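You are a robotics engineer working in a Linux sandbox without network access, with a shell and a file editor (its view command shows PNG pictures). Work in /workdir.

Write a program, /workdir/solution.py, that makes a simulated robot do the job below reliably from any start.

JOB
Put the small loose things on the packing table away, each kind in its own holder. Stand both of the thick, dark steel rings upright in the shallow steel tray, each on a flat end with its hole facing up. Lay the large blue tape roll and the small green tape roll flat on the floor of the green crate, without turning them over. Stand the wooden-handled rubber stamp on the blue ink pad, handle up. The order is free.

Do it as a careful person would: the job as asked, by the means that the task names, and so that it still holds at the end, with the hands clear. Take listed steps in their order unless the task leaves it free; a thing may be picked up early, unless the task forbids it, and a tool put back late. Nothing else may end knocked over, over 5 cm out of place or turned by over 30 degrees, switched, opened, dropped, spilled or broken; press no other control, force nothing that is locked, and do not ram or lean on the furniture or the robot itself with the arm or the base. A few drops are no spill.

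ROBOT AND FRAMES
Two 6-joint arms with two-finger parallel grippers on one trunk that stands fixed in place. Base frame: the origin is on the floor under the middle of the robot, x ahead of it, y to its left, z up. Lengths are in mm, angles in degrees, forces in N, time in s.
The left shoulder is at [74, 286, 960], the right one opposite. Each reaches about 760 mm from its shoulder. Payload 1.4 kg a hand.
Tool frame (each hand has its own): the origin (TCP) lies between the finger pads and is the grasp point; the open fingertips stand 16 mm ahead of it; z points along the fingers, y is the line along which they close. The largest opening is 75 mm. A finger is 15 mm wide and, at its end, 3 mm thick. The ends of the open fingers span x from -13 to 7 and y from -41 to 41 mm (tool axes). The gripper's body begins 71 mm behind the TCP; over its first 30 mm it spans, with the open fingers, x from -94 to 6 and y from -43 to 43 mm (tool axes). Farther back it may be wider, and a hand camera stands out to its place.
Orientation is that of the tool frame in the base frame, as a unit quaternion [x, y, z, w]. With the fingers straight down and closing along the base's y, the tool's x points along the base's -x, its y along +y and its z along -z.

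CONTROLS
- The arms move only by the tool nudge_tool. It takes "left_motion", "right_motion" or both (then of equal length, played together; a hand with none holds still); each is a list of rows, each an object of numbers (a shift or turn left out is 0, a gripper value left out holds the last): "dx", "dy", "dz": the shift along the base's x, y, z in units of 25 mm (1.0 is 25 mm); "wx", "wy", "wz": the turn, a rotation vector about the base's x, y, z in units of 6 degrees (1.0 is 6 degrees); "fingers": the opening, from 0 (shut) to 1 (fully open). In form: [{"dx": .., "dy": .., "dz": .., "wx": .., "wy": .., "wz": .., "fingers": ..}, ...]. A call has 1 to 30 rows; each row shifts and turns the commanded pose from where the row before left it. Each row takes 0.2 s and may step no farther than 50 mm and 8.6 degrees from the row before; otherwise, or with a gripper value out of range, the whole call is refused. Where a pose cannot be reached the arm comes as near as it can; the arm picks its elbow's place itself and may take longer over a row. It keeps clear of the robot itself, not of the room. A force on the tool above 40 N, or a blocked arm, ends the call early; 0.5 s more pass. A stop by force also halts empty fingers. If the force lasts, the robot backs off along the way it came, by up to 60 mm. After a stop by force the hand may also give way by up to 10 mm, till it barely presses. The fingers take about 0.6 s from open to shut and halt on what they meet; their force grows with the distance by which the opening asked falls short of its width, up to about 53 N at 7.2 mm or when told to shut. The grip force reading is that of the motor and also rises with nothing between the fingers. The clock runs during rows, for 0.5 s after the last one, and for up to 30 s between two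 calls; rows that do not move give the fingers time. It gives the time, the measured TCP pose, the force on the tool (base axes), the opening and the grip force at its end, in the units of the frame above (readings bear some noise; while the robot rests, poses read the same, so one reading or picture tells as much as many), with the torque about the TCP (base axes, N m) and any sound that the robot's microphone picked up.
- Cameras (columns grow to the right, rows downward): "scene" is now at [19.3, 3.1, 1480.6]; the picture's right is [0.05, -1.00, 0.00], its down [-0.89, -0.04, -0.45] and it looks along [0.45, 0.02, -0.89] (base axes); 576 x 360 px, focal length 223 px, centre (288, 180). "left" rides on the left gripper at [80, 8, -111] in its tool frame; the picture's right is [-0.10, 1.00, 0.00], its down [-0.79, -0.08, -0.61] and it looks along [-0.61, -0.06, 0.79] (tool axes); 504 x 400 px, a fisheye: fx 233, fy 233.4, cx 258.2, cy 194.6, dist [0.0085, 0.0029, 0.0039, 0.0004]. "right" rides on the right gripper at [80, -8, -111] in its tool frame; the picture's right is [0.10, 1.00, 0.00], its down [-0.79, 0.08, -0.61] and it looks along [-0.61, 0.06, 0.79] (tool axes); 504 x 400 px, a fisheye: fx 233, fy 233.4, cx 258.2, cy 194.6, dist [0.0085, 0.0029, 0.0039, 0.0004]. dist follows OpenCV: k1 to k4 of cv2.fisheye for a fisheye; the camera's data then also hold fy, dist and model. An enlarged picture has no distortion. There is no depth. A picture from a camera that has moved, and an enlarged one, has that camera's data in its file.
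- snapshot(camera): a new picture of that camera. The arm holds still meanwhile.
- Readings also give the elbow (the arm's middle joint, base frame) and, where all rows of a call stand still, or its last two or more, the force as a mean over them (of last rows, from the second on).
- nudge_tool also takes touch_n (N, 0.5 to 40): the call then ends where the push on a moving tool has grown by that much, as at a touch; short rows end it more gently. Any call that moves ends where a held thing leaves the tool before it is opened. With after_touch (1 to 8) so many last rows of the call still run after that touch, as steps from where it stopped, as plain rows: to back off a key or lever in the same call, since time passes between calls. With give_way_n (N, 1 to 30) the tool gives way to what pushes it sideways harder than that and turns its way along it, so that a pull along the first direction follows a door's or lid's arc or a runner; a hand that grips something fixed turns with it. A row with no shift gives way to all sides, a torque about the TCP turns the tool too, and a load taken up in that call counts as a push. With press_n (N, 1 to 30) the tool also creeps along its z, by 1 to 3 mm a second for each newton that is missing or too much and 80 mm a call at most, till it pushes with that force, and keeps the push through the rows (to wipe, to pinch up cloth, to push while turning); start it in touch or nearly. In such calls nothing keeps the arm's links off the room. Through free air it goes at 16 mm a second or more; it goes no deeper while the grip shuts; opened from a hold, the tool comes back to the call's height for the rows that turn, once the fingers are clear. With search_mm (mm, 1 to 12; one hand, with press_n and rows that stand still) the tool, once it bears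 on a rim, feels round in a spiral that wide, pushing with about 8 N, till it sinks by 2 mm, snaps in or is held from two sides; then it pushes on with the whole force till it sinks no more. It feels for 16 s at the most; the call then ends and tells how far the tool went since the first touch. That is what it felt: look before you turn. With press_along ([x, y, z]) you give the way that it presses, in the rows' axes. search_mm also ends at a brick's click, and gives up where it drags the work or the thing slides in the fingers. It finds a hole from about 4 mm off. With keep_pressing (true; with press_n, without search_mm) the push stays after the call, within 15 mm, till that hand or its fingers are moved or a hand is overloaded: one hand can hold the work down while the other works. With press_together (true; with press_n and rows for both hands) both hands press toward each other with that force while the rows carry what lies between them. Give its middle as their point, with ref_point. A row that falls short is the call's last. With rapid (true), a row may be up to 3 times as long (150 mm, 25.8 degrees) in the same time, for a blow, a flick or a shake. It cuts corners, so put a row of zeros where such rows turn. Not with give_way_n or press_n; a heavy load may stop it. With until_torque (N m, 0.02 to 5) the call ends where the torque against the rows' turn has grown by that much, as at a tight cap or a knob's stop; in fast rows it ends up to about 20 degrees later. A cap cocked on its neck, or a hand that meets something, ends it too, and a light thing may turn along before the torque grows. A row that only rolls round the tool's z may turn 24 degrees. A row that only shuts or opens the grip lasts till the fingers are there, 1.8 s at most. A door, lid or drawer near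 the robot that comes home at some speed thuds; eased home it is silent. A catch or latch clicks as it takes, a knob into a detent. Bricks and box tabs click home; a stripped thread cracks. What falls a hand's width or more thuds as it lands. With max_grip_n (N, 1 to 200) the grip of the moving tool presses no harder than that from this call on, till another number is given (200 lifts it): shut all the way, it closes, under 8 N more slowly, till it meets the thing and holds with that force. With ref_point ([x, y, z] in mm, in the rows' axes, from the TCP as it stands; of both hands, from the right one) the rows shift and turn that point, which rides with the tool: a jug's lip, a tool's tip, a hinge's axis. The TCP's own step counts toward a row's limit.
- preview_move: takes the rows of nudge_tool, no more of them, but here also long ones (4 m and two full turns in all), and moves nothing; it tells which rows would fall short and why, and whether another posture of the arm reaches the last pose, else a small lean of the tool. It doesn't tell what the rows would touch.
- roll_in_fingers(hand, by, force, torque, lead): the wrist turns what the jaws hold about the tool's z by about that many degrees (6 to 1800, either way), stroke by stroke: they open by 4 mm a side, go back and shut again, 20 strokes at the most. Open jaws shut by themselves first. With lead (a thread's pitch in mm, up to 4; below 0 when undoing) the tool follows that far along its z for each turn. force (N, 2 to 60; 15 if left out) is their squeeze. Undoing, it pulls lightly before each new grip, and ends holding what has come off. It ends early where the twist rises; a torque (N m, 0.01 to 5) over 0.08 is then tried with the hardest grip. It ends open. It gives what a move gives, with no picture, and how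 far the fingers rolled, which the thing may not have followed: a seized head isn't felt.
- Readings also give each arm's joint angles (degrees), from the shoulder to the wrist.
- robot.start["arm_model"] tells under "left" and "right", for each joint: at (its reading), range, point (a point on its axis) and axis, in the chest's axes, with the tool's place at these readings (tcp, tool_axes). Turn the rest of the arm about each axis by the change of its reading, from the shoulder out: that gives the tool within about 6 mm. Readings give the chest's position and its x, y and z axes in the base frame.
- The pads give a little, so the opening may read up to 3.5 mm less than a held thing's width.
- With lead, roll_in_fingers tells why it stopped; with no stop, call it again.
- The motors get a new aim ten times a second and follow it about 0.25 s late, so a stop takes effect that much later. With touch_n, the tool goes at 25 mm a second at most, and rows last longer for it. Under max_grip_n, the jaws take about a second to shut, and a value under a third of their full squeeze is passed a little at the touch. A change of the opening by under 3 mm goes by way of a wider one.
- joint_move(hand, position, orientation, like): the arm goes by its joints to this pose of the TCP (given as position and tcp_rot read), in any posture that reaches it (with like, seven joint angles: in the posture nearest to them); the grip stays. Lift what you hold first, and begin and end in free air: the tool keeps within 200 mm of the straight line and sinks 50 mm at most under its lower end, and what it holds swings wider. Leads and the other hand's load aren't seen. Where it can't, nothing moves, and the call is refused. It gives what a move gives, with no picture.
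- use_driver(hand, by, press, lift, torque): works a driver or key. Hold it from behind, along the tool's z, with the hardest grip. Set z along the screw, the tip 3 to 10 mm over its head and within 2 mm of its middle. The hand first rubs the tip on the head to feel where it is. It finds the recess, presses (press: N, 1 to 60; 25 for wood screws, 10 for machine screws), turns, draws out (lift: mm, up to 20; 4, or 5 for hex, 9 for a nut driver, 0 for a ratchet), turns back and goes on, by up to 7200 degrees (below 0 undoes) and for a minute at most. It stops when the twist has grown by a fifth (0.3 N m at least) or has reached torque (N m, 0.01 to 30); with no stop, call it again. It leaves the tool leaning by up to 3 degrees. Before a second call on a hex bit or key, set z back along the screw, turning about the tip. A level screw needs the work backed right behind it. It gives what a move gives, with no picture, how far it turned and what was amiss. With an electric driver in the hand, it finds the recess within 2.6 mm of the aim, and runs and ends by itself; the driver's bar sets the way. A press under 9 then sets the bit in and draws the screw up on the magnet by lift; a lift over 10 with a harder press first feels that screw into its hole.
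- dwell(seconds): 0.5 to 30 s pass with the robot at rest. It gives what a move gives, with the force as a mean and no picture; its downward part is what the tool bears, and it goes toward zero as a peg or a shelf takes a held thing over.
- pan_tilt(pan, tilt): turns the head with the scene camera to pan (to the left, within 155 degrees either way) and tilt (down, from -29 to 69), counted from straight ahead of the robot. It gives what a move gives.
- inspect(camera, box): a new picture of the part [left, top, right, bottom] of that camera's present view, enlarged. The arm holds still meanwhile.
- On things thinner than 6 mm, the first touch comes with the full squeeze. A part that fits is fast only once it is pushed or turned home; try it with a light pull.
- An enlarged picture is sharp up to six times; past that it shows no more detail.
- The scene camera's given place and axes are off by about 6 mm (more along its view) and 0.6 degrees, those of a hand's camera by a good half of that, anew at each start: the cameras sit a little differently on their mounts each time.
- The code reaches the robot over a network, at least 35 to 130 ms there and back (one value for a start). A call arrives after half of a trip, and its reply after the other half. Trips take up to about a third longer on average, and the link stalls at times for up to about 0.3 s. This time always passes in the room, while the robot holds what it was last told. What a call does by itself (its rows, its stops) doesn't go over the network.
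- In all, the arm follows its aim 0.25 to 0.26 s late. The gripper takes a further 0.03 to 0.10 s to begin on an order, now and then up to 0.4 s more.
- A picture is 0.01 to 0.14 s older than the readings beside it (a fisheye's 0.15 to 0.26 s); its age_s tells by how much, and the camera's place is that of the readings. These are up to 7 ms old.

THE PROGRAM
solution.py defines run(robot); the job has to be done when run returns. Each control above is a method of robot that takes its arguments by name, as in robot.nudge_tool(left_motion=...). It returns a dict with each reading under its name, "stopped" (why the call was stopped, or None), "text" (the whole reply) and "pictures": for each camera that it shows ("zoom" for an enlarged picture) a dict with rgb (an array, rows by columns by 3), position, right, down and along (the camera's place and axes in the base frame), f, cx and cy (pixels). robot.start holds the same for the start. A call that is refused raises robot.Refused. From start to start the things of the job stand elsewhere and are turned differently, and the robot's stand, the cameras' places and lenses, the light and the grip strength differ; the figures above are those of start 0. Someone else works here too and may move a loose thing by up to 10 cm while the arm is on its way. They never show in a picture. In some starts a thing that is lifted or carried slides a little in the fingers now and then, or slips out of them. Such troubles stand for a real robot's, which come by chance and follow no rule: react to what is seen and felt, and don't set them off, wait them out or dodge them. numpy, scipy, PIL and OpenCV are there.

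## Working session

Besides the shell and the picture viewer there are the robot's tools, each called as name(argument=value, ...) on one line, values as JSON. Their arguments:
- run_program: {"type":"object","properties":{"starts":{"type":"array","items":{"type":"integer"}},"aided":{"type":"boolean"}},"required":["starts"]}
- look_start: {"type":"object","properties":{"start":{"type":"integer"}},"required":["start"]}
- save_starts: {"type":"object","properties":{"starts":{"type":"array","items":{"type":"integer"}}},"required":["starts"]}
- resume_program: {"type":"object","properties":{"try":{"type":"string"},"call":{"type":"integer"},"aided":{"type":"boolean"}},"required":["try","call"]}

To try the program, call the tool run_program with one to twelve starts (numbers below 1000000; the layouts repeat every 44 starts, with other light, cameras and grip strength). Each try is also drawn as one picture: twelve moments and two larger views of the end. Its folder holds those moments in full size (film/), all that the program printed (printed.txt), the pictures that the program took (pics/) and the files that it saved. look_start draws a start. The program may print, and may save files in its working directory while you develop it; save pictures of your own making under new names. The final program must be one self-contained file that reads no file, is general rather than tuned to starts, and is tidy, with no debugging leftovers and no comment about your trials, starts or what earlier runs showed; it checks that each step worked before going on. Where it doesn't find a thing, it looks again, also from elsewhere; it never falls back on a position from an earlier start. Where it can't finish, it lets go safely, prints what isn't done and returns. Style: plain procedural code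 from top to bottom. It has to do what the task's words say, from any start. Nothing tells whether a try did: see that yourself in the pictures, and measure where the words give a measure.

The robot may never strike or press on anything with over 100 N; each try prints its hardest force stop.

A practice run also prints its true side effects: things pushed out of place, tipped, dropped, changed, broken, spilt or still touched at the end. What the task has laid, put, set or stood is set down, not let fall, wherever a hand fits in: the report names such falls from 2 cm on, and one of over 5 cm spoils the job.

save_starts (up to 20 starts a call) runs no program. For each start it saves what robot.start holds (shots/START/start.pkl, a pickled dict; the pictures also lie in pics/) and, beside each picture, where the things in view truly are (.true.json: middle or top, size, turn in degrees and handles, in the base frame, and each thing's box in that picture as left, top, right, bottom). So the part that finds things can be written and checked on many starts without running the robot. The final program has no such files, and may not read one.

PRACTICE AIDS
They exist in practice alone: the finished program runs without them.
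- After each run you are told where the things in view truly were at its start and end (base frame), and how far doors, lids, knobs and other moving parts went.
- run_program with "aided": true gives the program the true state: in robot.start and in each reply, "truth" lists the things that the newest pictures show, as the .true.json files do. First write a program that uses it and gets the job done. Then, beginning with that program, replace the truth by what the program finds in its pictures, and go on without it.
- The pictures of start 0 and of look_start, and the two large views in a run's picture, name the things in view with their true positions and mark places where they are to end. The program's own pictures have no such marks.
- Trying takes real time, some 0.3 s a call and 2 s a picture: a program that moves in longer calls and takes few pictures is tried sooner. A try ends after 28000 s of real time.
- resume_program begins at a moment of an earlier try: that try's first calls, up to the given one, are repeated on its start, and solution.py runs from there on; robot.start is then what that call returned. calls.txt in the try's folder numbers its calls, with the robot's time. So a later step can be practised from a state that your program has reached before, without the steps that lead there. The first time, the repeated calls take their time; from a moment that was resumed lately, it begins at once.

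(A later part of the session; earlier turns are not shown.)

```bash
cd /workdir && cat src/d_plan.py
```

```text
# ---------------------------------------------------------------- planning

# The opening for taking each kind of thing, the width it then holds, and the opening to let go.
OPENINGS = {'bush': (75, 48, 64), 'blue': (48, 19, 34), 'green': (75, 62, 74),
            'stamp': (70, 31, 60), 'tray': (32, 3, 26), 'crate': (52, 18, 44)}
# Costs that are put up with before a thing is first moved to a better place.
EASY = 14
EASY_TO_FILL = {'tray': 15, 'crate': 9}


def clearance(balls, poses, obstacles):
    """For each hand pose, the least gap between the balls and the obstacles, up to 40."""
    points = apply(poses, balls[:, :3])
    radii = np.broadcast_to(balls[:, 3], points.shape[:-1])
    bottoms = points[..., 2] - radii
    gaps = np.where((balls[:, 2] < -50) | (bottoms < TABLE), np.minimum(bottoms - TABLE, 40), 40)
    for thing in obstacles:
        half_length, _, _, height = SHAPES[thing['kind']]
        near = ((bottoms < thing['pose'][2, 3] + height + 40)
                & (distance(poses, thing['pose']) < half_length + 320)[..., None])
        gaps[near] = np.minimum(gaps[near], surface_gap(thing, points[near]) - radii[near])
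    return gaps.min(-1)


def pose_costs(arm, poses, opening, obstacles, blind_cost=0):
    """How awkward each hand pose is; infinite where it is out of reach or would collide."""
    joints, reach, play = solve(arm, poses)
    fits = (reach > 4) & (play > 3)
    joints, reach, play, costs = joints[fits], reach[fits], play[fits], np.full(fits.shape, np.inf)
    gap = np.minimum(clearance(hand_balls(arm, opening), poses[fits], obstacles),
                     clearance(MOTOR_BALLS, motor_pose(arm, poses[fits], joints), obstacles))
    sight = apply(poses[fits], np.linspace(arm['mount'][:3, 3], [0, 0, 0], 12))
    from_base = np.linalg.norm(sight[:, 0, :2] - arm['base'][:2], axis=1)
    blocked = sum(surface_gap(thing, sight[:, :-2]).min(1) < 2
                  for thing in obstacles if thing['kind'] == 'crate')
    crowding = np.where((gap > 5) & (from_base > 110), np.maximum(0, 24 - gap) ** 2 / 24, np.inf)
    costs[fits] = (crowding + blind_cost * blocked + 60 * poses[fits][:, 2, 1] ** 2
                   + np.maximum(0, 24 - reach) ** 2 / 50 + np.maximum(0, 12 - play) ** 2 / 15
                   + 0.01 * abs(joints[:, 5]) + 0.02 * abs(joints[:, 4] - 90))
    return costs


def tilted_hand(tilts, touch):
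    """Hand poses, tilted towards +x, that bring the tool point touch to the origin."""
    return turn('y', -np.asarray(tilts)) @ FINGERS_DOWN @ shift(*-np.array(touch))


def skew(grip):
    """By how much the fingers of a grip on a rim stand askew to it."""
    return (heading(grip) + 45) % 90 - 45


def grips_for(kind):
    """The ways to hold a thing, as hand poses in its frame, with a cost for each."""
    if kind == 'crate':
        along = [turn('z', side) @ shift(x, 94, 119)
                 for side in (0, 180) for x in range(-105, 106, 21)]
        across = [turn('z', side) @ shift(x, 141, 119)
                  for side in (90, 270) for x in range(-56, 57, 14)]
        hands = turn('z', [0, 180])[:, None] @ tilted_hand(range(0, 51, 10), (-2, 0, 4))
        grips = (np.array(along + across)[:, None, None] @ hands).reshape(-1, 4, 4)
    elif kind == 'tray':
        along = [turn('z', side) @ shift(x, 63, 11)
                 for side in (0, 180) for x in range(-66, 67, 22)]
        across = [turn('z', side) @ shift(x, 98, 11) for side in (90, 270) for x in (-31, 0, 31)]
        turns = turn('z', grid((0, 180), (0, -7, 7, -14, 14, -20, 20)).sum(1))
        hands = turns[:, None] @ tilted_hand((10, 25, 40, 45, 50), (7, 0, 14))
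        grips = (np.array(along + across)[:, None, None] @ hands).reshape(-1, 4, 4)
    elif kind == 'stamp':
        hands = np.concatenate([tilted_hand(range(10, 61, 5), (-3, 0, -2)),
                                tilted_hand((62, 65, 68), (-1, 0, 6))])
        knobs = shift(z=KNOB_HEIGHT) @ turn('z', range(0, 180, 15))
        grips = (knobs[:, None] @ hands).reshape(-1, 4, 4)
    else:
        tilts = np.arange(-15, 51, 5)
        heights = 4 + 8 * np.cos(np.radians(tilts)) + 6 * abs(np.sin(np.radians(tilts)))
        grips = shift(z=heights) @ tilted_hand(tilts, (-2, 0, 8))
        if kind == 'blue':
            grips = np.concatenate([shift(y=47) @ grips, shift(y=-47) @ grips])
    return grips, 0.04 * abs(np.degrees(np.arccos(-grips[:, 2, 2])) - 15)


def symmetries(kind):
    return turn('z', range(0, 360, 10) if kind in RINGS else (0, 180))


def grip_costs(arm, kind, poses, grips, taking, obstacles):
    """Cost and best turn of each grip (rows) on a thing at each of the poses (columns)."""
    turns = symmetries(kind)
    opening, blind_cost = (OPENINGS[kind][0], 20) if taking else (OPENINGS[kind][2], 1)
    costs = np.array([pose_costs(arm, poses[:, None] @ turns @ grip, opening, obstacles, blind_cost)
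                      for grip in grips])
    return costs.min(-1), turns[costs.argmin(-1)]


def room_for(kind, poses, obstacles):
    """The level gap between a thing at each of the poses and the nearest obstacle."""
    points = apply(poses, slab(*SHAPES[kind][:3], 0))
    gaps = [footprint_gap(other['kind'], localise(other['pose'], points)).min(-1)
            for other in obstacles]
    return np.min(gaps + [np.full(len(poses), 99.0)], 0)


def holder_places(kind, holder, obstacles):
    """Free places for a thing on its holder's floor, in the holder's frame, with their costs."""
    middle, half_length, half_width, height = FLOORS[holder['kind']]
    if kind == 'stamp':
        x, y, angles = grid((0, -12, 12), (0, -9, 9), (0, -8, 8)).T
        places = shift(x, y + middle, height) @ turn('z', angles)
        gaps = floor_gap(holder, apply(holder['pose'] @ places, slab(*SHAPES[kind][:3], 0))).min(1)
        return places[gaps > 4], (15 - gaps[gaps > 4]) ** 2 / 12
    x, y = np.array([half_length, half_width]) - SHAPES[kind][0] - 9
    spots = grid(np.linspace(-x, x, 9), np.linspace(-y, y, 5 if y > 22 else 3))
    places = shift(*spots.T, height)
    poses = holder['pose'] @ places
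    gaps = np.minimum(floor_gap(holder, poses[:, :3, 3]) - SHAPES[kind][0],
                      room_for(kind, poses, [other for other in obstacles if other is not holder]))
    if holder['kind'] == 'tray' and 'gripped_at' in holder:
        gaps = np.minimum(gaps, distance(places, holder['gripped_at']) - SHAPES[kind][0] - 28)
    return places[gaps > 8], np.maximum(0, 20 - gaps[gaps > 8]) ** 2 / 40


def set_down_costs(cell, kind, poses, obstacles):
    """The cost of setting a thing down, by arm, grip and pose."""
    grips, extra = grips_for(kind)
    return np.array([grip_costs(arm, kind, poses, grips, False, obstacles)[0]
                     for arm in cell['arms']]) + extra[:, None]


def pick_up_costs(cell, kind, poses, obstacles, useful):
    """The cost of picking a thing up, by arm, grip and pose; only useful grips are tried."""
    grips = grips_for(kind)[0]
    costs = np.full(useful.shape + (len(poses),), np.inf)
    for index, arm in enumerate(cell['arms']):
        if useful[index].any():
            costs[index, useful[index]] = grip_costs(arm, kind, poses, grips[useful[index]],
                                                     True, obstacles)[0]
    return costs


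def holder_goal(cell, kind, holder, obstacles, later=()):
    """Where a thing may go in its holder, leaving room for those that come later."""
    places, costs = holder_places(kind, holder, obstacles)
    for other in later:
        theirs, their_costs = holder_places(other['kind'], holder, obstacles)
        if len(theirs) and len(places):
            their_costs = their_costs + set_down_costs(
                cell, other['kind'], holder['pose'] @ theirs, obstacles).min((0, 1))
            gaps = distance(places[:, None], theirs) - SHAPES[kind][0] - SHAPES[other['kind']][0]
            crowding = np.where(gaps > 14, np.maximum(0, 34 - gaps) ** 2 / 80, np.inf)
            costs = costs + np.minimum((their_costs + crowding).min(1), 60)
    return {'holder': holder, 'places': places, 'costs': costs}


def goal_poses(goal):
    return goal['places'] if goal['holder'] is None else goal['holder']['pose'] @ goal['places']


def goal_costs(cell, kind, goal, obstacles):
    """The least cost of reaching the goal, by arm and grip."""
    if not len(goal['places']):
        return np.full((2, len(grips_for(kind)[0])), np.inf)
    return (set_down_costs(cell, kind, goal_poses(goal), obstacles) + goal['costs']).min(-1)


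def on_table(cell, points, margin):
    """Whether points lie over the part of the table on which things were first seen."""
    inside = [cv2.pointPolygonTest(cell['table'], (float(x), float(y)), True)
              for x, y, _ in points.reshape(-1, 3)]
    return np.reshape(inside, points.shape[:-1]) > margin


def table_goal(cell, thing, obstacles, onward=None):
    """Free places on the table; with onward costs, those from which the thing can go on."""
    kind = thing['kind']
    places = shift(*grid(np.arange(240, 700, 30), np.arange(-600, 601, 30)).T, TABLE)
    if kind == 'stamp':
        places = (places[::2, None] @ turn('z', (0, 60, 120))).reshape(-1, 4, 4)
    room = room_for(kind, places, obstacles)
    free = (room > 20) & on_table(cell, places[:, :3, 3], min(SHAPES[kind][0], 35) - 12)
    places, costs = places[free], np.maximum(0, 45 - room[free]) / 8
    costs = costs + distance(places, thing['pose']) / 100
    if onward is not None and len(places):
        costs += (pick_up_costs(cell, kind, places, obstacles, np.isfinite(onward))
                  + onward[..., None]).min((0, 1))
    best = np.argsort(costs)[:min(40, np.isfinite(costs).sum())]
    return {'holder': None, 'places': places[best], 'costs': costs[best]}


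def choose_grip(cell, thing, onward, obstacles):
    """The cheapest arm and grip, given what each costs further on."""
    kind, poses = thing['kind'], thing['pose'][None]
    costs = onward + pick_up_costs(cell, kind, poses, obstacles, np.isfinite(onward))[..., 0]
    side, index = np.unravel_index(costs.argmin(), costs.shape)
    arm, grip = cell['arms'][side], grips_for(kind)[0][index]
    turned = grip_costs(arm, kind, poses, [grip], True, obstacles)[1][0, 0]
    return costs.min(), arm, turned @ grip


def slide_way(start, end):
    """A holder's poses on a straight slide."""
    change = untwist(between(start, end))
    count = int(np.linalg.norm(change[:3]) / 20) + 2
    return np.array([start @ twist(share * change) for share in np.linspace(0, 1, count)])


def slid_to(cell, holder, pose):
    """Copies of a holder and of what lies in it, as they are once it stands at the pose."""
    return [dict(thing, pose=pose @ between(holder['pose'], thing['pose']))
            for thing in [holder] + contents(cell, holder) if not thing['fallen']]


def is_in_way(thing, holder, way):
    room = [room_for(thing['kind'], thing['pose'][None], [dict(holder, pose=pose)])[0]
            for pose in way]
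    return min(room) < min(12, room[0] - 1)


def choose_rim_grip(cell, holder, way):
    """The cheapest arm and grip on a holder's rim for sliding it along a way."""
    grips, extra = grips_for(holder['kind'])
    obstacles = [thing for thing in others_than(cell, holder, *contents(cell, holder))
                 if not is_in_way(thing, holder, way)]
    costs = np.array([np.max([pose_costs(arm, pose @ grips, OPENINGS[holder['kind']][0],
                                         obstacles + slid_to(cell, holder, pose))
                              for pose in [*way[:-1:3], way[-1]]], 0) for arm in cell['arms']])
    pull = unit(localise(way[0], way[-1][:3, 3]))
    costs += extra + abs(np.cross(grips[:, :3, 3], pull)[:, 2]) / 30
    costs += [abs(skew(grip)) / 2 for grip in grips]
    side, index = np.unravel_index(costs.argmin(), costs.shape)
    return costs.min(), cell['arms'][side], grips[index]


def packing_cost(cell, things, holder, obstacles):
    goal = holder_goal(cell, things[0]['kind'], holder, obstacles, things[1:])
    return goal_costs(cell, things[0]['kind'], goal, obstacles).min() / len(things)


def choose_station(cell, things, holder):
    """Where the tray or crate should stand, so that a hand can set the things on its floor."""
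    obstacles = others_than(cell, holder, *things, *contents(cell, holder))
    best = holder['pose']
    best_cost = packing_cost(cell, things, holder, obstacles + slid_to(cell, holder, best))
    log(cell, 'station in place', holder['kind'], best_cost)  #DBG
    if best_cost < EASY_TO_FILL[holder['kind']]:
        return best
    towards = [np.radians(bearing(arm['base'] - best[:3, 3])) for arm in cell['arms']]
    outline_points = slab(*SHAPES[holder['kind']][:3], 0)
    for length in range(30, 271, 30):
        slide_cost = 3 + length / 60
        if best_cost < max(slide_cost + 4, 9):
            break
        for angle in np.unique(np.round(np.add.outer(towards, (-0.45, 0, 0.45)) % (2 * np.pi), 2)):
            end = shift(length * np.cos(angle), length * np.sin(angle)) @ holder['pose']
            way = slide_way(holder['pose'], end)
            if (any(is_in_way(other, holder, way) for other in obstacles)
                    or not on_table(cell, apply(end, outline_points), -55).all()):
                continue
            slid = slid_to(cell, holder, end)
            cost = slide_cost + packing_cost(cell, things, slid[0], obstacles + slid)
            if cost < best_cost:
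                cost += max(0, choose_rim_grip(cell, holder, way)[0] - 6)
            if cost < best_cost:
                best, best_cost = end, cost
    log(cell, 'station', (best - holder['pose'])[:2, 3], best_cost)  #DBG
    return best


def raised(arm, pose, heights):
    """Joint readings above a pose, with the hand tilted outward where the reach needs it."""
    _, reach, play = solve(arm, pose)
    sideways = unit(np.cross(pose[:3, 3] - arm['base'], [0, 0, 1]))
    tilts = spin(np.multiply.outer(np.arange(0, 60, 1.5), sideways))
    poses = (shift(*pose[:3, 3]) @ shift(z=np.asarray(heights, float)))[:, None] @ tilts
    joints, reaches, plays = solve(arm, poses @ shift(*-pose[:3, 3]) @ pose)
    shortfall = (np.maximum(0, np.clip(reach, 1, 6) - reaches)
                 + np.maximum(0, np.clip(play, 1, 3) - plays))
    return joints[np.arange(len(joints)), (shortfall > 0.01).choose([0, 1 + shortfall]).argmin(1)]


def steps_between(start, end):
    return np.linspace(start, end, int(abs(end - start) / 20) + 2)


def route(cell, arm, pose, height):
    """A path up, across at the lowest safe level, and down to the height above the pose."""
    here = hand_pose(arm)
    balls = np.vstack([hand_balls(arm, max(arm['opening'], 40)), load_balls(arm)])
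    obstacles = others_than(cell, arm['held'])
    floor = TABLE + max([42] + [SHAPES[kind][3] + 75 for kind in not_found(cell)])
    for level in np.arange(TABLE + 80, TABLE + 400, 20):
        up = raised(arm, here, steps_between(0, max(0, level - here[2, 3])))[1:]
        down = raised(arm, pose, steps_between(max(height, level - pose[2, 3]), height))
        across = hand_pose(arm, np.linspace(up[-1], down[0], 40))
        lowest = (apply(across, balls[:, :3])[..., 2] - balls[:, 3])[:, balls[:, 2] > -50].min()
        if clearance(balls, across, obstacles).min() > 24 and lowest > floor:
            break
    path = [arm['joints']]
    for joints in np.vstack([up, down]):
        if abs(joints - path[-1]).max() > 0.2:
            path.append(joints)
    return path[1:]
```

```bash
cd /workdir && cat src/e_job.py
```

```text
# ---------------------------------------------------------------- picking and placing

# How far fingers that point straight ahead would push a thing on as they press it down.
SLANT_PUSH = 6


def park(cell, arm):
    """Take the arm to its own side, out of the head's view and the other arm's way."""
    if not arm['parked']:
        pose = shift(180, 600 * arm['side'], 1000) @ turn('z', 68 * arm['side'])
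        follow(cell, arm, route(cell, arm, pose @ tilted_hand(10, (0, 0, 0)), 0), 35)
        arm['parked'] = True


def travel(cell, arm, pose, height):
    for other in cell['arms']:
        if other is not arm:
            park(cell, other)
    follow(cell, arm, route(cell, arm, pose, height), 25 if arm['held'] else 32)


def rise(cell, arm, height):
    follow(cell, arm, raised(arm, hand_pose(arm), steps_between(0, height)[1:]), 14)


def descend(cell, arm, pose, height, free=True):
    """Line up over the pose at the present height, and go straight down to the given one."""
    heights = steps_between(hand_pose(arm)[2, 3] - pose[2, 3], height)
    follow(cell, arm, raised(arm, pose, heights), 12 if height > 0 else 7, free)


def hover_pose(arm, pose, height):
    return hand_pose(arm, raised(arm, pose, [height])[0])


def forget(cell, thing, reason):
    """Take a thing off the map, so that it is searched for again."""
    cell['things'] = others_than(cell, thing)
    return Setback('the %s %s' % (NAMES[thing['kind']], reason))


def check_in_place(cell, arm, thing):
    """Look at a thing; it is a setback if it is not where the plan has it."""
    planned = thing['pose']
    look(cell, arm, [thing])
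    if is_missing(thing):
        raise forget(cell, thing, 'is not to be seen')
    if distance(planned, thing['pose']) > 18:
        raise Setback('the %s has been moved' % NAMES[thing['kind']])


def grasp(cell, arm, thing, grip):
    """Close the fingers on a thing, looking again on the way down."""
    opening, width, _ = OPENINGS[thing['kind']]
    log(cell, 'GRASP', thing['kind'], arm['name'], (thing['pose'] @ grip)[:3, 3], solve(arm, thing['pose'] @ grip))  #DBG
    if abs(arm['opening'] - opening) > 3:
        set_fingers(cell, arm, opening)
    travel(cell, arm, thing['pose'] @ grip, 85)
    check_in_place(cell, arm, thing)
    low = {'bush': 36, 'blue': 32, 'green': 26}.get(thing['kind'], 42)
    descend(cell, arm, thing['pose'] @ grip, low)
    check_in_place(cell, arm, thing)
    settle(cell, arm, hover_pose(arm, thing['pose'] @ grip, low), 1.8)
    descend(cell, arm, thing['pose'] @ grip, 0, free=False)
    log(cell, 'down', untwist(between(thing['pose'] @ grip, hand_pose(arm))), arm['force'])  #DBG
    check_in_place(cell, arm, thing)
    error = (hand_pose(arm) - thing['pose'] @ grip)[:3, 3]
    log(cell, 'error', error)  #DBG
    if error[2] > 9 or np.linalg.norm(error) > 15:
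        raise Setback('the fingers did not get round the %s' % NAMES[thing['kind']])
    settle(cell, arm, thing['pose'] @ grip, 3)
    set_fingers(cell, arm, 0)
    log(cell, 'width', arm['opening'])  #DBG
    if not width - 7 < arm['opening'] < width + 6:
        raise Setback('the fingers did not close on the %s' % NAMES[thing['kind']])


def pick_up(cell, arm, thing, grip):
    grasp(cell, arm, thing, grip)
    hold = between(hand_pose(arm), thing['pose'])
    hold[1, 3] = np.linalg.inv(grip)[1, 3]
    arm['held'], arm['hold'], thing['fallen'] = thing, hold, False
    rise(cell, arm, 50)


def has_slipped(arm):
    return arm['opening'] < OPENINGS[arm['held']['kind']][1] - 10


def fit_held(view, arm, others):
    """Fit the held thing, which can sink in the fingers and swing about them."""
    held, pivot = arm['held'], np.linalg.inv(arm['hold'])[:3, 3]
    levers = np.eye(6)
    levers[:3, 3:] = np.radians(np.cross(pivot, np.eye(3))).T
    doubt = levers @ spread(2.5, 2.5, 6, 8, 8, 4) @ levers.T
    best, = fit(view, FIXED, [held], [doubt], others)[2]
    for sink, angle in grid((10, 20, 0), (0, -20, 20)) if best['match'] < 0.5 else []:
        thing = dict(held, pose=shift(z=-sink) @ hand_pose(arm) @ turn('y', angle) @ arm['hold'])
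        for _ in range(2):
            thing, = fit(view, FIXED, [thing], [doubt], others)[2]
        if thing['match'] > max(0.8, best['match'] + 0.05) and thing['share'] > 0.3:
            best = thing
    return best


def check_hold(cell, arm, wanted):
    """Look at the held thing and at what lies below, and note how it sits in the fingers."""
    thing = arm['held']
    view = look(cell, arm, wanted)
    if has_slipped(arm):
        raise Setback('the %s has slipped out' % NAMES[thing['kind']])
    fitted = fit_held(view, arm, others_than(cell, thing))
    log(cell, 'hold', arm['opening'], round(fitted['share'], 2), round(fitted['match'], 2), untwist(between(thing['pose'], fitted['pose'])), 'lean', round(lean(fitted['pose']), 1), [(round(t['share'], 2), round(t['match'], 2)) for t in wanted])  #DBG
    if fitted['match'] > 0.6 and fitted['share'] > 0.3:
        thing['pose'] = fitted['pose']
        arm['hold'] = between(hand_pose(arm), fitted['pose'])


def choose_place(cell, arm, goal):
    """The best of the goal's places for the held thing as it sits in the fingers."""
    thing = arm['held']
    costs, turns = grip_costs(arm, thing['kind'], goal_poses(goal), [np.linalg.inv(arm['hold'])],
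                              False, others_than(cell, thing))
    costs = costs[0] + goal['costs']
    if np.isinf(costs).all():
        raise Setback('no way to set the %s down there' % NAMES[thing['kind']])
    log(cell, 'place', goal['places'][costs.argmin()][:3, 3], costs.min(), goal['costs'][costs.argmin()])  #DBG
    return dict(goal, places=goal['places'][costs.argmin()] @ turns[0, costs.argmin()])


def release_pose(cell, arm, place, grip):
    """The hand pose that brings the held thing to the place, after any slide in the fingers."""
    thing, planned, level = arm['held'], place @ grip, place @ np.linalg.inv(arm['hold'])
    cost = pose_costs(arm, level[None], OPENINGS[thing['kind']][2], others_than(cell, thing))[0]
    if lean(planned @ arm['hold']) > 5 and np.isfinite(cost):
        log(cell, 'levelled', lean(planned @ arm['hold']), cost)  #DBG
        return level
    return shift(*(place - planned @ arm['hold'])[:3, 3]) @ planned


def set_down(cell, arm, goal):
    """Carry the held thing to the goal, press it lightly onto the floor there, and let go."""
    thing, holder = arm['held'], goal['holder']
    wanted = [holder] if holder else []
    high, low = (150, 30) if holder and holder['kind'] == 'crate' else (60, 25)
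    for _ in range(3):
        place, grip = choose_place(cell, arm, goal), np.linalg.inv(arm['hold'])
        planned = goal_poses(place)
        travel(cell, arm, planned @ grip, high)
        check_hold(cell, arm, wanted)
        if holder and is_missing(holder):
            raise Setback('the %s is not to be seen' % NAMES[holder['kind']])
        if distance(planned, goal_poses(place)) < 18:
            break
    target = release_pose(cell, arm, goal_poses(place), grip)
    settle(cell, arm, hover_pose(arm, target, high), 3)
    descend(cell, arm, target, low)
    check_hold(cell, arm, wanted)
    target = release_pose(cell, arm, goal_poses(place), grip)
    target = shift(*-SLANT_PUSH * target[:2, 2]) @ target
    settle(cell, arm, hover_pose(arm, target, low), 2.5)
    descend(cell, arm, target, -5, free=False)
    log(cell, 'pressed', (hand_pose(arm) - target)[:3, 3], arm['force'], solve(arm, target))  #DBG
    short = hand_pose(arm)[2, 3] - target[2, 3]
    if short > 6:
        descend(cell, arm, target, -5 - min(short, 10), free=False)
        log(cell, 'again', (hand_pose(arm) - target)[:3, 3], arm['force'])  #DBG
    if hand_pose(arm)[2, 3] > target[2, 3] + 12:
        raise Setback('the %s did not get down' % NAMES[thing['kind']])
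    let_go(cell, arm)
    rise(cell, arm, 70)
    look(cell, arm, [thing])
    log(cell, 'set', thing['kind'], between(goal_poses(place), thing['pose'])[:3, 3], thing['share'], thing['match'])  #DBG
    if is_missing(thing):
        raise forget(cell, thing, 'did not stay where it was set down')


def let_go(cell, arm):
    """Neither press on the thing nor bear it, so that the hand stays still as it opens."""
    thing, arm['held'], arm['sag'] = arm['held'], None, np.zeros(6)
    lay_on_map(thing, cell['things'])
    p0 = hand_pose(arm)  #DBG
    follow(cell, arm, [arm['joints']], 7, free=False)
    p1, f1 = hand_pose(arm), arm['force']  #DBG
    set_fingers(cell, arm, OPENINGS[thing['kind']][2])
    log(cell, 'eased', thing['kind'], (p1 - p0)[:3, 3], (hand_pose(arm) - p1)[:3, 3], f1, arm['force'])  #DBG


def carry(cell, thing, goal, onward):
    cost, arm, grip = choose_grip(cell, thing, onward, others_than(cell, thing))
    log(cell, 'CARRY', thing['kind'], goal['holder'] and goal['holder']['kind'], cost)  #DBG
    if np.isinf(cost):
        raise Setback('no way to move the %s' % NAMES[thing['kind']])
    pick_up(cell, arm, thing, grip)
    set_down(cell, arm, goal)


def stage(cell, thing, onward, obstacles):
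    """Move a thing to a place on the table from which it can go on to its holder."""
    thing['staged'] = thing.get('staged', 0) + 1
    goal = table_goal(cell, thing, obstacles, onward)
    carry(cell, thing, goal, goal_costs(cell, thing['kind'], goal, others_than(cell, thing)))


def put_away(cell, thing, holder, later):
    obstacles = others_than(cell, thing)
    goal = holder_goal(cell, thing['kind'], holder, obstacles, later)
    onward = goal_costs(cell, thing['kind'], goal, obstacles)
    if np.isinf(onward.min()):
        raise Setback('no place for the %s is in reach' % NAMES[thing['kind']])
    bearable = onward.min() + EASY + 10 * thing.get('staged', 0)
    if choose_grip(cell, thing, onward, obstacles)[0] > bearable:
        stage(cell, thing, onward, obstacles)
    else:
        carry(cell, thing, goal, onward)


def slide(cell, holder, end):
    """Slide the tray or crate by its rim, which the pinch turns square to the fingers."""
    cost, arm, grip = choose_rim_grip(cell, holder, slide_way(holder['pose'], end))
    log(cell, 'SLIDE', holder['kind'], holder['pose'][:2, 3], heading(holder['pose']), end[:2, 3], cost, grip[:3, 3])  #DBG
    if np.isinf(cost):
        raise Setback('no way to slide the %s' % NAMES[holder['kind']])
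    grasp(cell, arm, holder, grip)
    grip = holder['gripped_at'] = between(holder['pose'], hand_pose(arm))
    try:
        follow(cell, arm, solve(arm, slide_way(holder['pose'], end)[1:] @ grip)[0], 10, free=False)
    finally:
        squared = shift(*grip[:3, 3]) @ turn('z', skew(grip)) @ shift(*-grip[:3, 3])
        reached = hand_pose(arm) @ np.linalg.inv(grip) @ squared
        move_with_contents(cell, holder, rest_pose(holder['kind'], reached, []))
    log(cell, 'slid', arm['opening'], untwist(between(end @ grip, hand_pose(arm))), arm['force'])  #DBG
    set_fingers(cell, arm, OPENINGS[holder['kind']][2])
    rise(cell, arm, 85)
    look(cell, arm, [holder])
    log(cell, 'holder', untwist(between(end, holder['pose'])), 'vs predicted', untwist(between(reached, holder['pose'])))  #DBG
    if holder['match'] < GOOD_MATCH:
        raise forget(cell, holder, 'is not seen where it was slid')


# ---------------------------------------------------------------- taking stock

def empty_hand(cell, arm):
    """Set down what is still held, on a free spot if that works, and lift the hand clear."""
    thing = arm['held']
    if thing is not None and has_slipped(arm):
        arm['held'], arm['sag'], cell['things'] = None, np.zeros(6), others_than(cell, thing)
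    renew_aim(cell, arm)
    if arm['held'] is not None:
        thing['troubles'] = thing.get('troubles', 0) + 1
        if thing['troubles'] % 3:
            set_down(cell, arm, table_goal(cell, thing, others_than(cell, thing)))
        else:
            drop = (rest_pose(thing['kind'], thing['pose'], cell['things']) - thing['pose'])[2, 3]
            descend(cell, arm, shift(z=drop) @ hand_pose(arm), -5, free=False)
            let_go(cell, arm)
    if arm['shut']:
        set_fingers(cell, arm, arm['opening'] + 25)
    if hand_pose(arm)[2, 3] < TABLE + 170:
        rise(cell, arm, 60)


def search_by_hand(cell):
    """Look down into the crate and over the table with the hand cameras."""
    spots = [crate['pose'][:3, 3] for crate in of_kind(cell, 'crate')]
    spots += list(apply(turn('z', cell['facing']), grid((420, 700), (330, 0, -330), [TABLE])))
    for spot in spots:
        if not_found(cell):
            arm = cell['arms'][int(spot[1] < 0)]
            way = (spot - arm['base'])[:2]
            far = np.clip(np.linalg.norm(way) - 80, 280, 560)
            pose = (shift(*arm['base'][:2], TABLE + 220) @ turn('z', bearing(way))
                    @ shift(far) @ tilted_hand(max(0, far - 400) / 4.5, (0, 0, 0)))
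            travel(cell, arm, pose, 0)
            find_the_rest(cell, look(cell, arm), spot, (200, 200))


def take_stock(cell):
    """Free the hands and bring the map up to date, looking further for what is not found."""
    for arm in cell['arms']:
        if not arm['parked']:
            empty_hand(cell, arm)
            park(cell, arm)
    for pan, tilt in ((0, 55), (0, 49), (0, 63), (30, 55), (-30, 55)):
        survey(cell, cell['facing'] + pan, tilt)
        if not not_found(cell):
            break
    if cell['searches'] > 0 and not_found(cell):
        cell['searches'] -= 1
        search_by_hand(cell)
    for holder in of_kind(cell, *WALLS):
        cell['homes'].setdefault(holder['kind'], holder['pose'])
    cell['stations'], cell['upset'] = {}, False


# ---------------------------------------------------------------- the job

# How far a holder may end from where it stood, and how far turned.
LEEWAY = {'tray': (38, 24), 'crate': (22, 10)}


def is_put_away(cell, thing):
    kind = thing['kind']
    points = apply(thing['pose'], slab(*SHAPES[kind][:3], 0))
    return not thing['fallen'] and any(floor_gap(holder, points).min() > -4
                                       for holder in of_kind(cell, HOLDERS[kind]))


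def still_out(cell, *kinds):
    """The things not yet put away: first any that has fallen, last any that resists."""
    return sorted((thing for thing in of_kind(cell, *kinds) if not is_put_away(cell, thing)),
                  key=lambda thing: (thing.get('staged', 0) // 3, not thing['fallen']))


def is_astray(cell, holder):
    """Whether a tray or crate stands away from where it was first seen."""
    if holder['kind'] not in cell['homes']:
        return False
    home = same_way_round(cell['homes'][holder['kind']], holder['pose'])
    length, angle = LEEWAY[holder['kind']]
    return (distance(home, holder['pose']) > length
            or abs(heading(between(home, holder['pose']))) > angle)


def astray(cell, *kinds):
    return [holder for holder in of_kind(cell, *kinds) if is_astray(cell, holder)]


def unfinished(cell):
    return (['%s not found' % NAMES[kind] for kind in not_found(cell)]
            + ['%s not put away' % NAMES[thing['kind']] for thing in still_out(cell, *HOLDERS)]
            + ['%s not in its place' % NAMES[holder['kind']] for holder in astray(cell, *WALLS)])


def get_ready(cell):
    for arm in sorted(cell['arms'], key=lambda arm: arm['joints'][0]):
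        renew_aim(cell, arm)
        find_camera_seat(cell, arm)
        park(cell, arm)


def face_things(cell):
    """Turn the head towards the middle of the things; False once it faces them."""
    cell['things'] = []
    survey(cell, cell['facing'], 55)
    bearings = [bearing(thing['pose'][:3, 3]) for thing in cell['things']]
    if not bearings or abs((min(bearings) + max(bearings)) / 2 - cell['facing']) < 15:
        return False
    cell['facing'] = (min(bearings) + max(bearings)) / 2
    return True


def bring_near(cell, things, holder):
    """Clear a holder's way or slide it within reach; False when it stands well already."""
    if holder['kind'] not in cell['stations']:
        cell['stations'][holder['kind']] = choose_station(cell, things, holder)
    station = cell['stations'][holder['kind']]
    if distance(holder['pose'], station) < 15:
        return False
    way = slide_way(holder['pose'], station)
    passing = [dict(holder, pose=pose) for pose in way]
    for index, thing in enumerate(things):
        obstacles = others_than(cell, holder, thing) + passing[-1:]
        later = things[:index] + things[index + 1:]
        goal = holder_goal(cell, thing['kind'], passing[-1], obstacles, later)
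        onward = goal_costs(cell, thing['kind'], goal, obstacles)
        awkward = choose_grip(cell, thing, onward, obstacles)[0] > onward.min() + EASY
        in_the_way = room_for(thing['kind'], thing['pose'][None], passing) < 12
        if in_the_way or (awkward and 'staged' not in thing):
            stage(cell, thing, onward, obstacles + passing[:-1:3])
            return True
    del cell['stations'][holder['kind']]
    slide(cell, holder, station)
    return True


def fill_holder(cell, kind):
    """Do the next step towards filling a holder; False when none is left."""
    things = still_out(cell, *[other for other in HOLDERS if HOLDERS[other] == kind])
    if not things or not of_kind(cell, kind):
        return False
    holder, = of_kind(cell, kind)
    if kind not in WALLS or not bring_near(cell, things, holder):
        put_away(cell, things[0], holder, things[1:])
    return True


def return_holder(cell, kind):
    for holder in astray(cell, kind):
        slide(cell, holder, same_way_round(cell['homes'][kind], holder['pose']))
    return bool(astray(cell, kind))


def persist(cell, step, *arguments):
    """Repeat a step while there is more of it to do, taking stock after each setback."""
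    setbacks = 0
    for _ in range(14):
        try:
            if cell['upset'] and step is not take_stock:
                take_stock(cell)
            if not step(cell, *arguments):
                return
        except (Setback, cell['robot'].Refused) as setback:
            log(cell, 'SETBACK', setback); print('Setback:', setback)  #DBG
            cell['upset'], cell['trouble'], setbacks = True, setback, setbacks + 1
            if setbacks == 5:
                return


def run(robot):
    cell = {'robot': robot, 'arms': [new_arm('left', 1), new_arm('right', -1)], 'things': [],
            'head_error': np.eye(4), 'facing': 0, 'homes': {}, 'stations': {}, 'searches': 3,
            'upset': False, 'trouble': None}
    cell['log'], cell['moves'] = [], []  #DBG
    try: job(cell)  #DBG
    finally: pickle.dump(cell['log'], open('log.pkl', 'wb')); pickle.dump(cell['moves'], open('moves.pkl', 'wb'))  #DBG
def job(cell):  #DBG
    robot = cell['robot']  #DBG
    take_readings(cell, robot.start)
    persist(cell, get_ready)
    persist(cell, face_things)
    persist(cell, take_stock)
    outlines = [apply(thing['pose'], slab(*SHAPES[thing['kind']][:3], 0))
                for thing in cell['things']]
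    for _ in range(3):
        if outlines and unfinished(cell):
            cell['table'] = cv2.convexHull(np.vstack(outlines)[:, :2].astype(np.float32))
            for holder in ('pad', 'tray', 'crate'):
                persist(cell, fill_holder, holder)
                persist(cell, return_holder, holder)
            persist(cell, take_stock)
    if unfinished(cell):
        print('Not done: %s. Last trouble: %s.' % (', '.join(unfinished(cell)), cell['trouble']))
    else:
        print('Everything is put away.')
def log(cell, *words):  #DBG
    open('trace.txt', 'a').write(' '.join(str(round(w, 2) if isinstance(w, float) else w) for w in (cell.get('t', 0), *words)) + '\n')  #DBG
def record(cell, arm, picture):  #DBG
    import copy  #DBG
    cell['log'].append(copy.deepcopy(dict(arm=arm, picture=picture, things=cell['things'], head_error=cell['head_error'])))  #DBG
def overlay(cell, view):  #DBG
    import copy  #DBG
    cell['log'][-1].update(copy.deepcopy(dict(after=cell['things'], pose=view['pose'], blind=view['blind'])))  #DBG
```

```bash
cd /workdir && cat tmp/d46.py tmp/d47.py; cat chk.py show.py build.py ed.py; ls runs | tail -12
```

```text
import sys
exec(open('show.py').read().split("if __name__")[0])
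def log(cell,*w): print(*w)
lay,errs=pickle.load(open('tmp/layerr.pkl','rb'))
L=pickle.load(open('runs/032_start41/log.pkl','rb'))
things=L[7]['after'];rng=np.random.default_rng(1)
for k in range(14):
    arms=[new_arm('left',1),new_arm('right',-1)]
    if k==1: arms[0]['errors']=L[6]['arm']['errors']
    if k==2: arms[0]['errors']=L[40]['arm']['errors']
    if k>2:
        for a in arms: a['errors']=errs[a['name']][rng.integers(len(errs[a['name']]))]
    cell={'things':things,'arms':arms}
    cell['table']=cv2.convexHull(np.vstack([apply(t['pose'],slab(*SHAPES[t['kind']][:3],0)) for t in things])[:,:2].astype(np.float32))
    tray=of_kind(cell,'tray')[0];b=of_kind(cell,'bush')
    t0=time.time();st=choose_station(cell,b,tray)
    if distance(st,tray['pose'])>1:
        c,a,g=choose_rim_grip(cell,tray,slide_way(tray['pose'],st));print('   grip',round(c,1),a['name'],g[:3,3],np.degrees(np.arccos(-g[2,2])).round(),round(skew(g)),solve(a,tray['pose']@g),round(time.time()-t0,1))
import sys
exec(open('show.py').read().split("if __name__")[0])
lay,errs=pickle.load(open('tmp/layerr.pkl','rb'))
L=pickle.load(open('runs/032_start41/log.pkl','rb'))
things=L[7]['after'];tray=[t for t in things if t['kind']=='tray'][0]
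tray['pose']=shift(782,127,750)@turn('z',22)
E=[L[6]['arm']['errors'],L[40]['arm']['errors']]+errs['left']
def spare(P):
    out=[]
    for e in E:
        a=new_arm('left',1);a['errors']=e;out.append(solve(a,P)[1])
    o=np.array(out);return o[:2],np.percentile(o,[0,5,50,95])
a=new_arm('left',1)
for tilt in (45,50,55):
  for h in (8,12):
    x=-96+(25-h)/np.tan(np.radians(90-tilt))
    for yaw in (0,-10,-20):
        P=tray['pose']@shift(x,63,h)@turn('z',yaw)@tilted_hand(tilt,(7,0,14))
        b=hand_balls(a,32);z=(apply(P,b[:,:3])[:,2]-b[:,3])[b[:,2]<-50].min()-750
        print(tilt,h,round(x),yaw,'cam gap',round(z),*spare(P))
print('hook')
for tilt in (40,45,50):
    P=tray['pose']@shift(-99,64,7)@turn('z',-34)@shift(12+18/np.tan(np.radians(90-tilt)))@tilted_hand(tilt,(7,0,14))
    b=hand_balls(a,32);z=(apply(P,b[:,:3])[:,2]-b[:,3])[b[:,2]<-50].min()-750
    print(tilt,round(z),*spare(P))
e=np.array(errs['left']);print(e.mean(0),e.std(0))
import sys,glob,re
for f in sorted(sum([glob.glob(f'/workdir/runs/{a}*/trace.txt') for a in sys.argv[1:]],[])):
    L=[l.strip()[:170] for l in open(f) if re.search('SETBACK|TEXT|REFUSED|relocate|levelled',l)]
    if L: print(f.split('/')[-2]);print('\n'.join('   '+l for l in L[:12]))
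import sys
exec(open('/workdir/solution.py').read());exec(open('/workdir/dv.py').read())
def view_of(l):
    v=make_view(l['picture'],l.get('pose',np.eye(4)));v['rgb']=l['picture']['rgb']
    if 'blind' in l: v['blind']=l['blind']
    return v
if __name__=='__main__':
    ims=[]
    s=float(sys.argv[1])
    for a in sys.argv[2:]:
        run,ix=a.split(':');L=pickle.load(open(glob.glob(f'/workdir/runs/{run}/log.pkl')[0],'rb'))
        for i in eval('['+ix+']'):
            l=L[i];v=view_of(l);im=draw(v,l.get('after',l['things']),s)
            cv2.putText(im,f'{run}:{i}',(3,14),0,.5,(255,255,255));ims.append(im[:int(360*s)])
    sheet(ims,3 if s<1.3 else 2)
import glob,sys,re
s=''.join(open(f).read() for f in sorted(glob.glob('/workdir/src/?_*.py')))
if 'final' in sys.argv: s=''.join(l for l in s.splitlines(True) if '#DBG' not in l).rstrip()+'\n'
open('/workdir/solution.py','w').write(s);print(len(s.splitlines()),'lines')
def sub(f,a,b,n=1):
    f='/workdir/src/'+f;s=open(f).read();assert a in s,(f,a);open(f,'w').write(s.replace(a,b) if n==0 else s.replace(a,b,n))
031_start501801
031_start504920
031_start514324
031_start589130
031_start721629
032_start41
034_start41
035_start41
036_start129
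036_start40
036_start41
036_start85
```

look_start(start=41)

```text
t: 0.0
left_position: [235.0, 313.9, 971.3]
left_tcp_rot: [0.005, 1.0, 0.002, -0.006]
left_contact_force: [0.5, 0.6, -0.3]
left_moment: [0.01, 0.02, -0.01]
left_opening: 75.0
left_gripper_force: 0.1
left_joint angles: [-3.3, -10.8, 0.0, 116.4, 75.1, 90.3, -3.9]
left_elbow: [30.1, 298.0, 1218.9]
right_position: [405.6, -370.5, 932.5]
right_tcp_rot: [0.001, 1.0, -0.006, 0.003]
right_contact_force: [0.6, 0.2, -0.1]
right_moment: [-0.01, -0.02, -0.03]
right_opening: 75.0
right_gripper_force: 0.1
right_joint angles: [-10.0, 27.7, 0.0, 80.8, 71.1, 90.6, -9.9]
right_elbow: [201.1, -325.0, 1194.1]
chest position: [-0.0, 0.1, 959.9]
chest axes: [[1.0, 0.0, 0.0], [0.0, 1.0, 0.0], [0.0, 0.0, 1.0]]
head pan, tilt: [20.7, 49.9]
pictures: runs/037_start41/pics/000_scene.png, runs/037_start41/pics/000_right.png, runs/037_start41/pics/000_left.png
```

```bash
cd /workdir && grep -v CREEP runs/036_start85/trace.txt | cut -c1-220 | head -90
```

```text
5.4 seat right [-1.6 -2.8 -1.9  0.1 -0.   0. ] 1.0
15.5 seat left [ 0.5 -1.3 -5.8  0.   0.   0.1] 1.0
21.6 survey 0 cr[681.1 426.8]1.0/1.0 pa[300.1 644.6]0.5/1.0 tr[787.3 134.4]1.0/0.9 bl[311.8 195.8]1.0/1.0 gr[357.7 439.1]1.0/1.0 st[264.9 465.5]1.0/0.8 bu[586.6  19.1]1.0/1.0 bu[453.5  42.9]1.0/1.0
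43.4 survey 1 cr[678.7 425.6]1.0/1.0 pa[297.8 642.8]1.0/1.0 tr[787.  132.1]1.0/0.9 bl[309.8 194.5]1.0/1.0 gr[355.3 437.6]1.0/1.0 st[262.5 464.4]1.0/0.9 bu[585.7  17.5]1.0/1.0 bu[452.1  41.2]1.0/0.9
63.9 survey 2 cr[678.7 425.6]1.0/1.0 pa[297.8 642.8]1.0/1.0 tr[787.  132.1]1.0/0.9 bl[309.8 194.5]1.0/1.0 gr[355.3 437.6]1.0/1.0 st[262.5 464.4]1.0/0.9 bu[585.7  17.5]1.0/1.0 bu[452.1  41.2]1.0/0.9
63.9 CARRY stamp pad 1.14
63.9 GRASP stamp left [260.9 462.6 808.8] (array([-39. ,   7. , 139. ,  19.2,  92.5,   9.3]), np.float64(278.5558764063712), np.float64(16.00948436763821))
71.6 look 3 left [259.7 488.2 907.6] corr [-16.4  17.7  -5.9  -0.4  -6.7  -0.9] cr0.8/1.0 pa1.0/1.0 gr1.0/1.0 st1.0/1.0
79.1 look 4 left [258.9 462.4 848. ] corr [ 2.   0.2  1.1 -0.1 -0.   0.1] cr0.6/1.0 pa0.5/0.9 tr0.1/0.9 gr0.9/1.0 st1.0/1.0
83.7 down [-0.6  0.5  0.3 -0.1 -0.1  0. ] [0.7 0.5 1.2]
87.0 look 5 left [259.5 462.6 808.2] corr [ 1.3 -0.   0.1 -0.   0.1  0. ] cr0.4/0.9 pa0.3/0.8 gr0.6/1.0 st1.0/1.0
87.0 error [-0.6 -0.1 -0.6]
88.7 width 29.2
91.0 place [  0. -36.  14.] 0.99 0.0
98.0 look 6 left [311.1 610.7 878.6] corr [-1.6  0.2  3.2  0.2  0.2 -0.1] pa0.7/1.0 bl1.0/1.0 gr1.0/0.9 bu1.0/0.9 bu1.0/1.0
98.0 hold 29.2 0.68 1.0 [-0.1 -0.2 -0.5 -0.3  0.4  0.1] lean 0.8 [(np.float64(0.73), np.float64(0.96))]
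105.0 look 7 left [309.5 614.  846.8] corr [ 0.8 -0.   0.3  0.1  0.1 -0.2] pa0.7/1.0 bl1.0/1.0 gr1.0/1.0 bu1.0/0.8 bu1.0/1.0
105.0 hold 29.2 0.67 1.0 [-0.  -0.  -0.  -0.4  0.1 -0.2] lean 0.7 [(np.float64(0.68), np.float64(0.96))]
108.2 pressed [0.8 1.2 3.1] [-0.1  1.   5.7] (array([-48.8,  37.1,  93. ,  51.2,  75.1, -69.3]), np.float64(120.13200261130788), np.float64(36.76060558128693))
111.1 eased stamp [0.1 0.1 0.4] [0. 0. 0.] [-1.3 -1.8  0.7] [ 0.5 -1.5  0.7]
117.0 look 8 left [308.7 614.7 893.3] corr [-0.2  0.6 -0.   0.  -0.1  0. ] cr0.2/1.0 pa0.8/1.0 bl1.0/1.0 gr1.0/1.0 st1.0/0.8 bu0.6/0.9 bu1.0/1.0
117.0 set stamp [ 2.  -0.9  0. ] 1.0 0.76
117.0 station in place tray inf
117.0 station [-179.3  -15.9] 22.79
117.0 CARRY bush None 6.19
117.0 GRASP bush left [580.4  20.7 769.4] (array([28.6, 67.8, 54.5, 29.1, 87.5, -1.5]), np.float64(33.201609621122145), np.float64(40.529946476044074))
136.5 look 9 left [562.5  14.7 842.2] corr [ 13.8 -14.7   0.4   0.5   0.8  -0.1] tr1.0/0.8 bu1.0/1.0
142.2 look 10 left [582.9  19.6 805.8] corr [ 2.  -0.1  0.4 -0.1  0.   0.1] tr0.9/0.8 bu1.0/1.0 bu0.1/0.6
145.1 down [-3.7 -0.4 -2.9  0.1 -0.6  0.1] [-1.5  0.8  2.1]
148.3 look 11 left [584.5  18.  773.3] corr [-0.2 -0.   0.8 -0.2 -0.1  0. ] tr0.9/0.8 bu1.0/1.0 bu0.3/1.0
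148.3 error [ 2.1 -1.5  3.9]
152.6 width 46.0
154.9 place [480. 210. 750.] 5.31 5.29
161.9 look 12 left [461.5 212.2 824.9] corr [-4.7 -2.1 -1.9  0.2 -0.5 -0.2] cr0.6/0.7 tr0.4/0.7 bu1.0/1.0
161.9 hold 46.0 0.8 1.0 [-0.8  0.1 -0.7 -0.4  0.2 -0.1] lean 1.5 []
170.2 look 13 left [474.4 211.2 796.8] corr [ 0.2  0.2  0.1 -0.   0.  -0.1] cr0.4/1.0 tr0.5/0.7 bu1.0/1.0
170.2 hold 46.0 0.8 1.0 [-0.3  0.1  0.1 -0.   0.1 -0. ] lean 0.5 []
175.6 pressed [ 0.6 -0.6 -2. ] [ 0.5  0.4 -0.5] (array([ 12.3,  35.4, 115.8,   0.1,  89.9,   1.2]), np.float64(190.05207272525797), np.float64(39.21406198946798))
178.5 eased bush [0.3 0.  0.3] [0. 0. 0.] [-2.3  0.5  0.4] [-2.9  0.8  0. ]
184.5 look 14 left [472.8 211.6 838. ] corr [-1.3  0.4 -0.3 -0.1 -0.1 -0. ] cr0.4/1.0 tr0.8/0.8 bu1.0/1.0 bu1.0/1.0
184.5 set bush [-3.3  1.8  0. ] 1.0 0.98
184.5 SLIDE tray [789.9 130.9] 22.73 [608.2 115.8] inf [-61.5  63.   26. ]
184.5 SETBACK no way to slide the steel tray
194.2 survey 15 cr[682.  425.9]1.0/1.0 pa[296.7 644.4]0.8/0.9 tr[789.9 130.9]1.0/0.9 bl[309.2 195.4]1.0/1.0 gr[354.8 437. ]1.0/1.0 st[314.  611.7]1.0/0.9 bu[476.3 210.6]1.0/1.0 bu[452.3  40.5]1.0/0.9
194.2 station in place tray inf
194.2 station [0. 0.] inf
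194.2 SETBACK no place for the steel ring is in reach
200.8 survey 16 cr[682.  425.9]1.0/1.0 pa[296.7 644.4]0.8/1.0 tr[789.9 130.9]1.0/0.9 bl[309.2 195.4]1.0/1.0 gr[354.8 437. ]1.0/1.0 st[314.  611.7]1.0/0.9 bu[476.3 210.6]1.0/1.0 bu[452.3  40.5]1.0/0.9
200.8 station in place tray inf
200.8 station [0. 0.] inf
200.8 SETBACK no place for the steel ring is in reach
207.3 survey 17 cr[682.  425.9]1.0/1.0 pa[296.7 644.4]0.8/0.9 tr[789.9 130.9]1.0/0.9 bl[309.2 195.4]1.0/1.0 gr[354.8 437. ]1.0/1.0 st[314.  611.7]1.0/0.9 bu[476.3 210.6]1.0/1.0 bu[452.3  40.5]1.0/0.9
207.3 station in place tray inf
207.3 station [0. 0.] inf
207.3 SETBACK no place for the steel ring is in reach
213.6 survey 18 cr[682.  425.9]1.0/1.0 pa[296.7 644.4]0.8/0.9 tr[789.9 130.9]1.0/0.9 bl[309.2 195.4]1.0/1.0 gr[354.8 437. ]1.0/1.0 st[314.  611.7]1.0/0.9 bu[476.3 210.6]1.0/0.9 bu[452.3  40.5]1.0/0.9
213.6 station in place tray inf
213.6 station [0. 0.] inf
213.6 SETBACK no place for the steel ring is in reach
219.5 survey 19 cr[682.  425.9]1.0/1.0 pa[296.7 644.4]0.8/1.0 tr[789.9 130.9]1.0/0.9 bl[309.2 195.4]1.0/1.0 gr[354.8 437. ]1.0/1.0 st[314.  611.7]1.0/0.9 bu[476.3 210.6]1.0/1.0 bu[452.3  40.5]1.0/0.9
219.5 station in place crate inf
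219.5 station [-147.1  -29.6] 7.8
219.5 CARRY green None 6.01
219.5 GRASP green left [351.  435.6 770.5] (array([-22.5,  28.4, 121.6,  21.4,  88.1,  -2.4]), np.float64(210.37665949601785), np.float64(33.371338274305245))
235.2 look 20 left [351.6 434.2 854.9] corr [-1.  -1.1 -1.2  0.1 -0.1 -0. ] cr0.1/0.8 pa0.7/1.0 tr0.8/0.8 bl0.2/1.0 gr1.0/1.0 st1.0/0.9 bu1.0/1.0
241.3 look 21 left [349.3 437.2 796.3] corr [ 0.6 -0.4 -0.6  0.   0.   0.1] pa0.6/1.0 tr0.8/0.8 gr1.0/1.0 st1.0/0.8 bu1.0/1.0
243.9 down [-0.4  0.5  0.4 -0.3  0.1  0.2] [-0.1  0.3  1.2]
247.1 look 22 left [351.1 438.4 770.4] corr [-0.1 -0.3 -0.2  0.  -0.1  0. ] pa0.4/1.0 tr0.8/0.8 gr1.0/1.0 st0.9/0.7 bu1.0/1.0
247.1 error [ 0.5  0.  -0.1]
248.7 width 59.0
251.0 place [270. 450. 750.] 5.95 5.89
256.6 look 23 left [266.2 446.  827.5] corr [ 0.1 -0.4  0.2  0.   0.1  0. ] cr0.3/0.9 pa0.5/1.0 tr0.9/0.8 bl0.3/1.0 st0.3/0.8 bu1.0/1.0
256.6 hold 59.0 0.78 0.88 [-0.1 -0.3 -0.5  0.1  0.1 -0.1] lean 0.6 []
262.2 look 24 left [265.2 447.1 795.1] corr [ 0.7 -0.2 -0.3  0.   0.1  0.1] cr0.2/0.9 pa0.4/0.9 tr0.8/0.8 bl0.1/1.0 st0.2/0.9 bu1.0/1.0
262.2 hold 59.0 0.78 0.82 [-0.3 -0.1  0.2 -0.2  0.2  0. ] lean 0.6 []
264.4 TEXT 10 ["left hand out of reach, approached as far as the arm can: row 7 (row 7: the arm would meet the robot's body; short by 3.0 mm and 0.0 degrees)"] [-31.8  16.7 139.   16.1  88.9  -2.5] [-31.9  19.4 140.   12
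265.1 pressed [0.3 1.2 6. ] [-1.5 -0.9 -1.1] (array([-31.9,  17.7, 139.6,  14.2,  88.5,  -2.5]), np.float64(279.97120808247655), np.float64(15.351027672935686))
267.9 eased green [-0.1 -0.6 -0. ] [0. 0. 0.] [-1.  -1.2  0.4] [-0.7 -0.9  0.6]
273.8 look 25 left [265.6 448.4 846. ] corr [-1.2  0.9 -0.1 -0.  -0.2 -0.1] cr0.2/0.8 pa0.5/1.0 tr0.9/0.9 bl0.3/1.0 gr1.0/1.0 st0.3/0.8 bu1.0/1.0
273.8 set green [-1.4 -0.7  0. ] 1.0 1.0
273.8 SLIDE crate [683.4 425.7] 119.53 [534.9 396.3] 5.92 [141.   32.1 120.8]
273.8 GRASP crate left [586.  532.6 870.8] (array([-21.7,  52. ,  62.6,  32.2,  93.9,   5.3]), np.float64(45.44041662987809), np.float64(48.57375302639971))
283.5 look 26 left [587.8 530.5 953.8] corr [ 3.1 -1.7  5.7 -0.1  0.4  0.2] cr0.9/0.9
289.4 look 27 left [590.5 533.7 918.3] corr [-1.  -1.7  0.1  0.1 -0.2  0.1] cr0.8/0.9
296.4 down [ 0.2  0.6 -0.3 -0.  -0.1 -0. ] [ 0.1 -0.6  1.9]
299.7 look 28 left [585.5 536.5 870.7] corr [ 0.2 -0.2  0.   0.1  0.  -0. ] cr0.7/0.9
299.7 error [-0.6  0.  -0.1]
301.2 width 17.8
305.7 slid 17.8 [-2.5  1.4  3.  -0.4 -1.  -0.5] [5.1 0.7 0. ]
313.5 look 29 left [437.7 505.4 950.8] corr [-0.4  1.  -1.5 -0.2 -0.2 -0.2] cr0.9/0.9 st0.1/0.4
```

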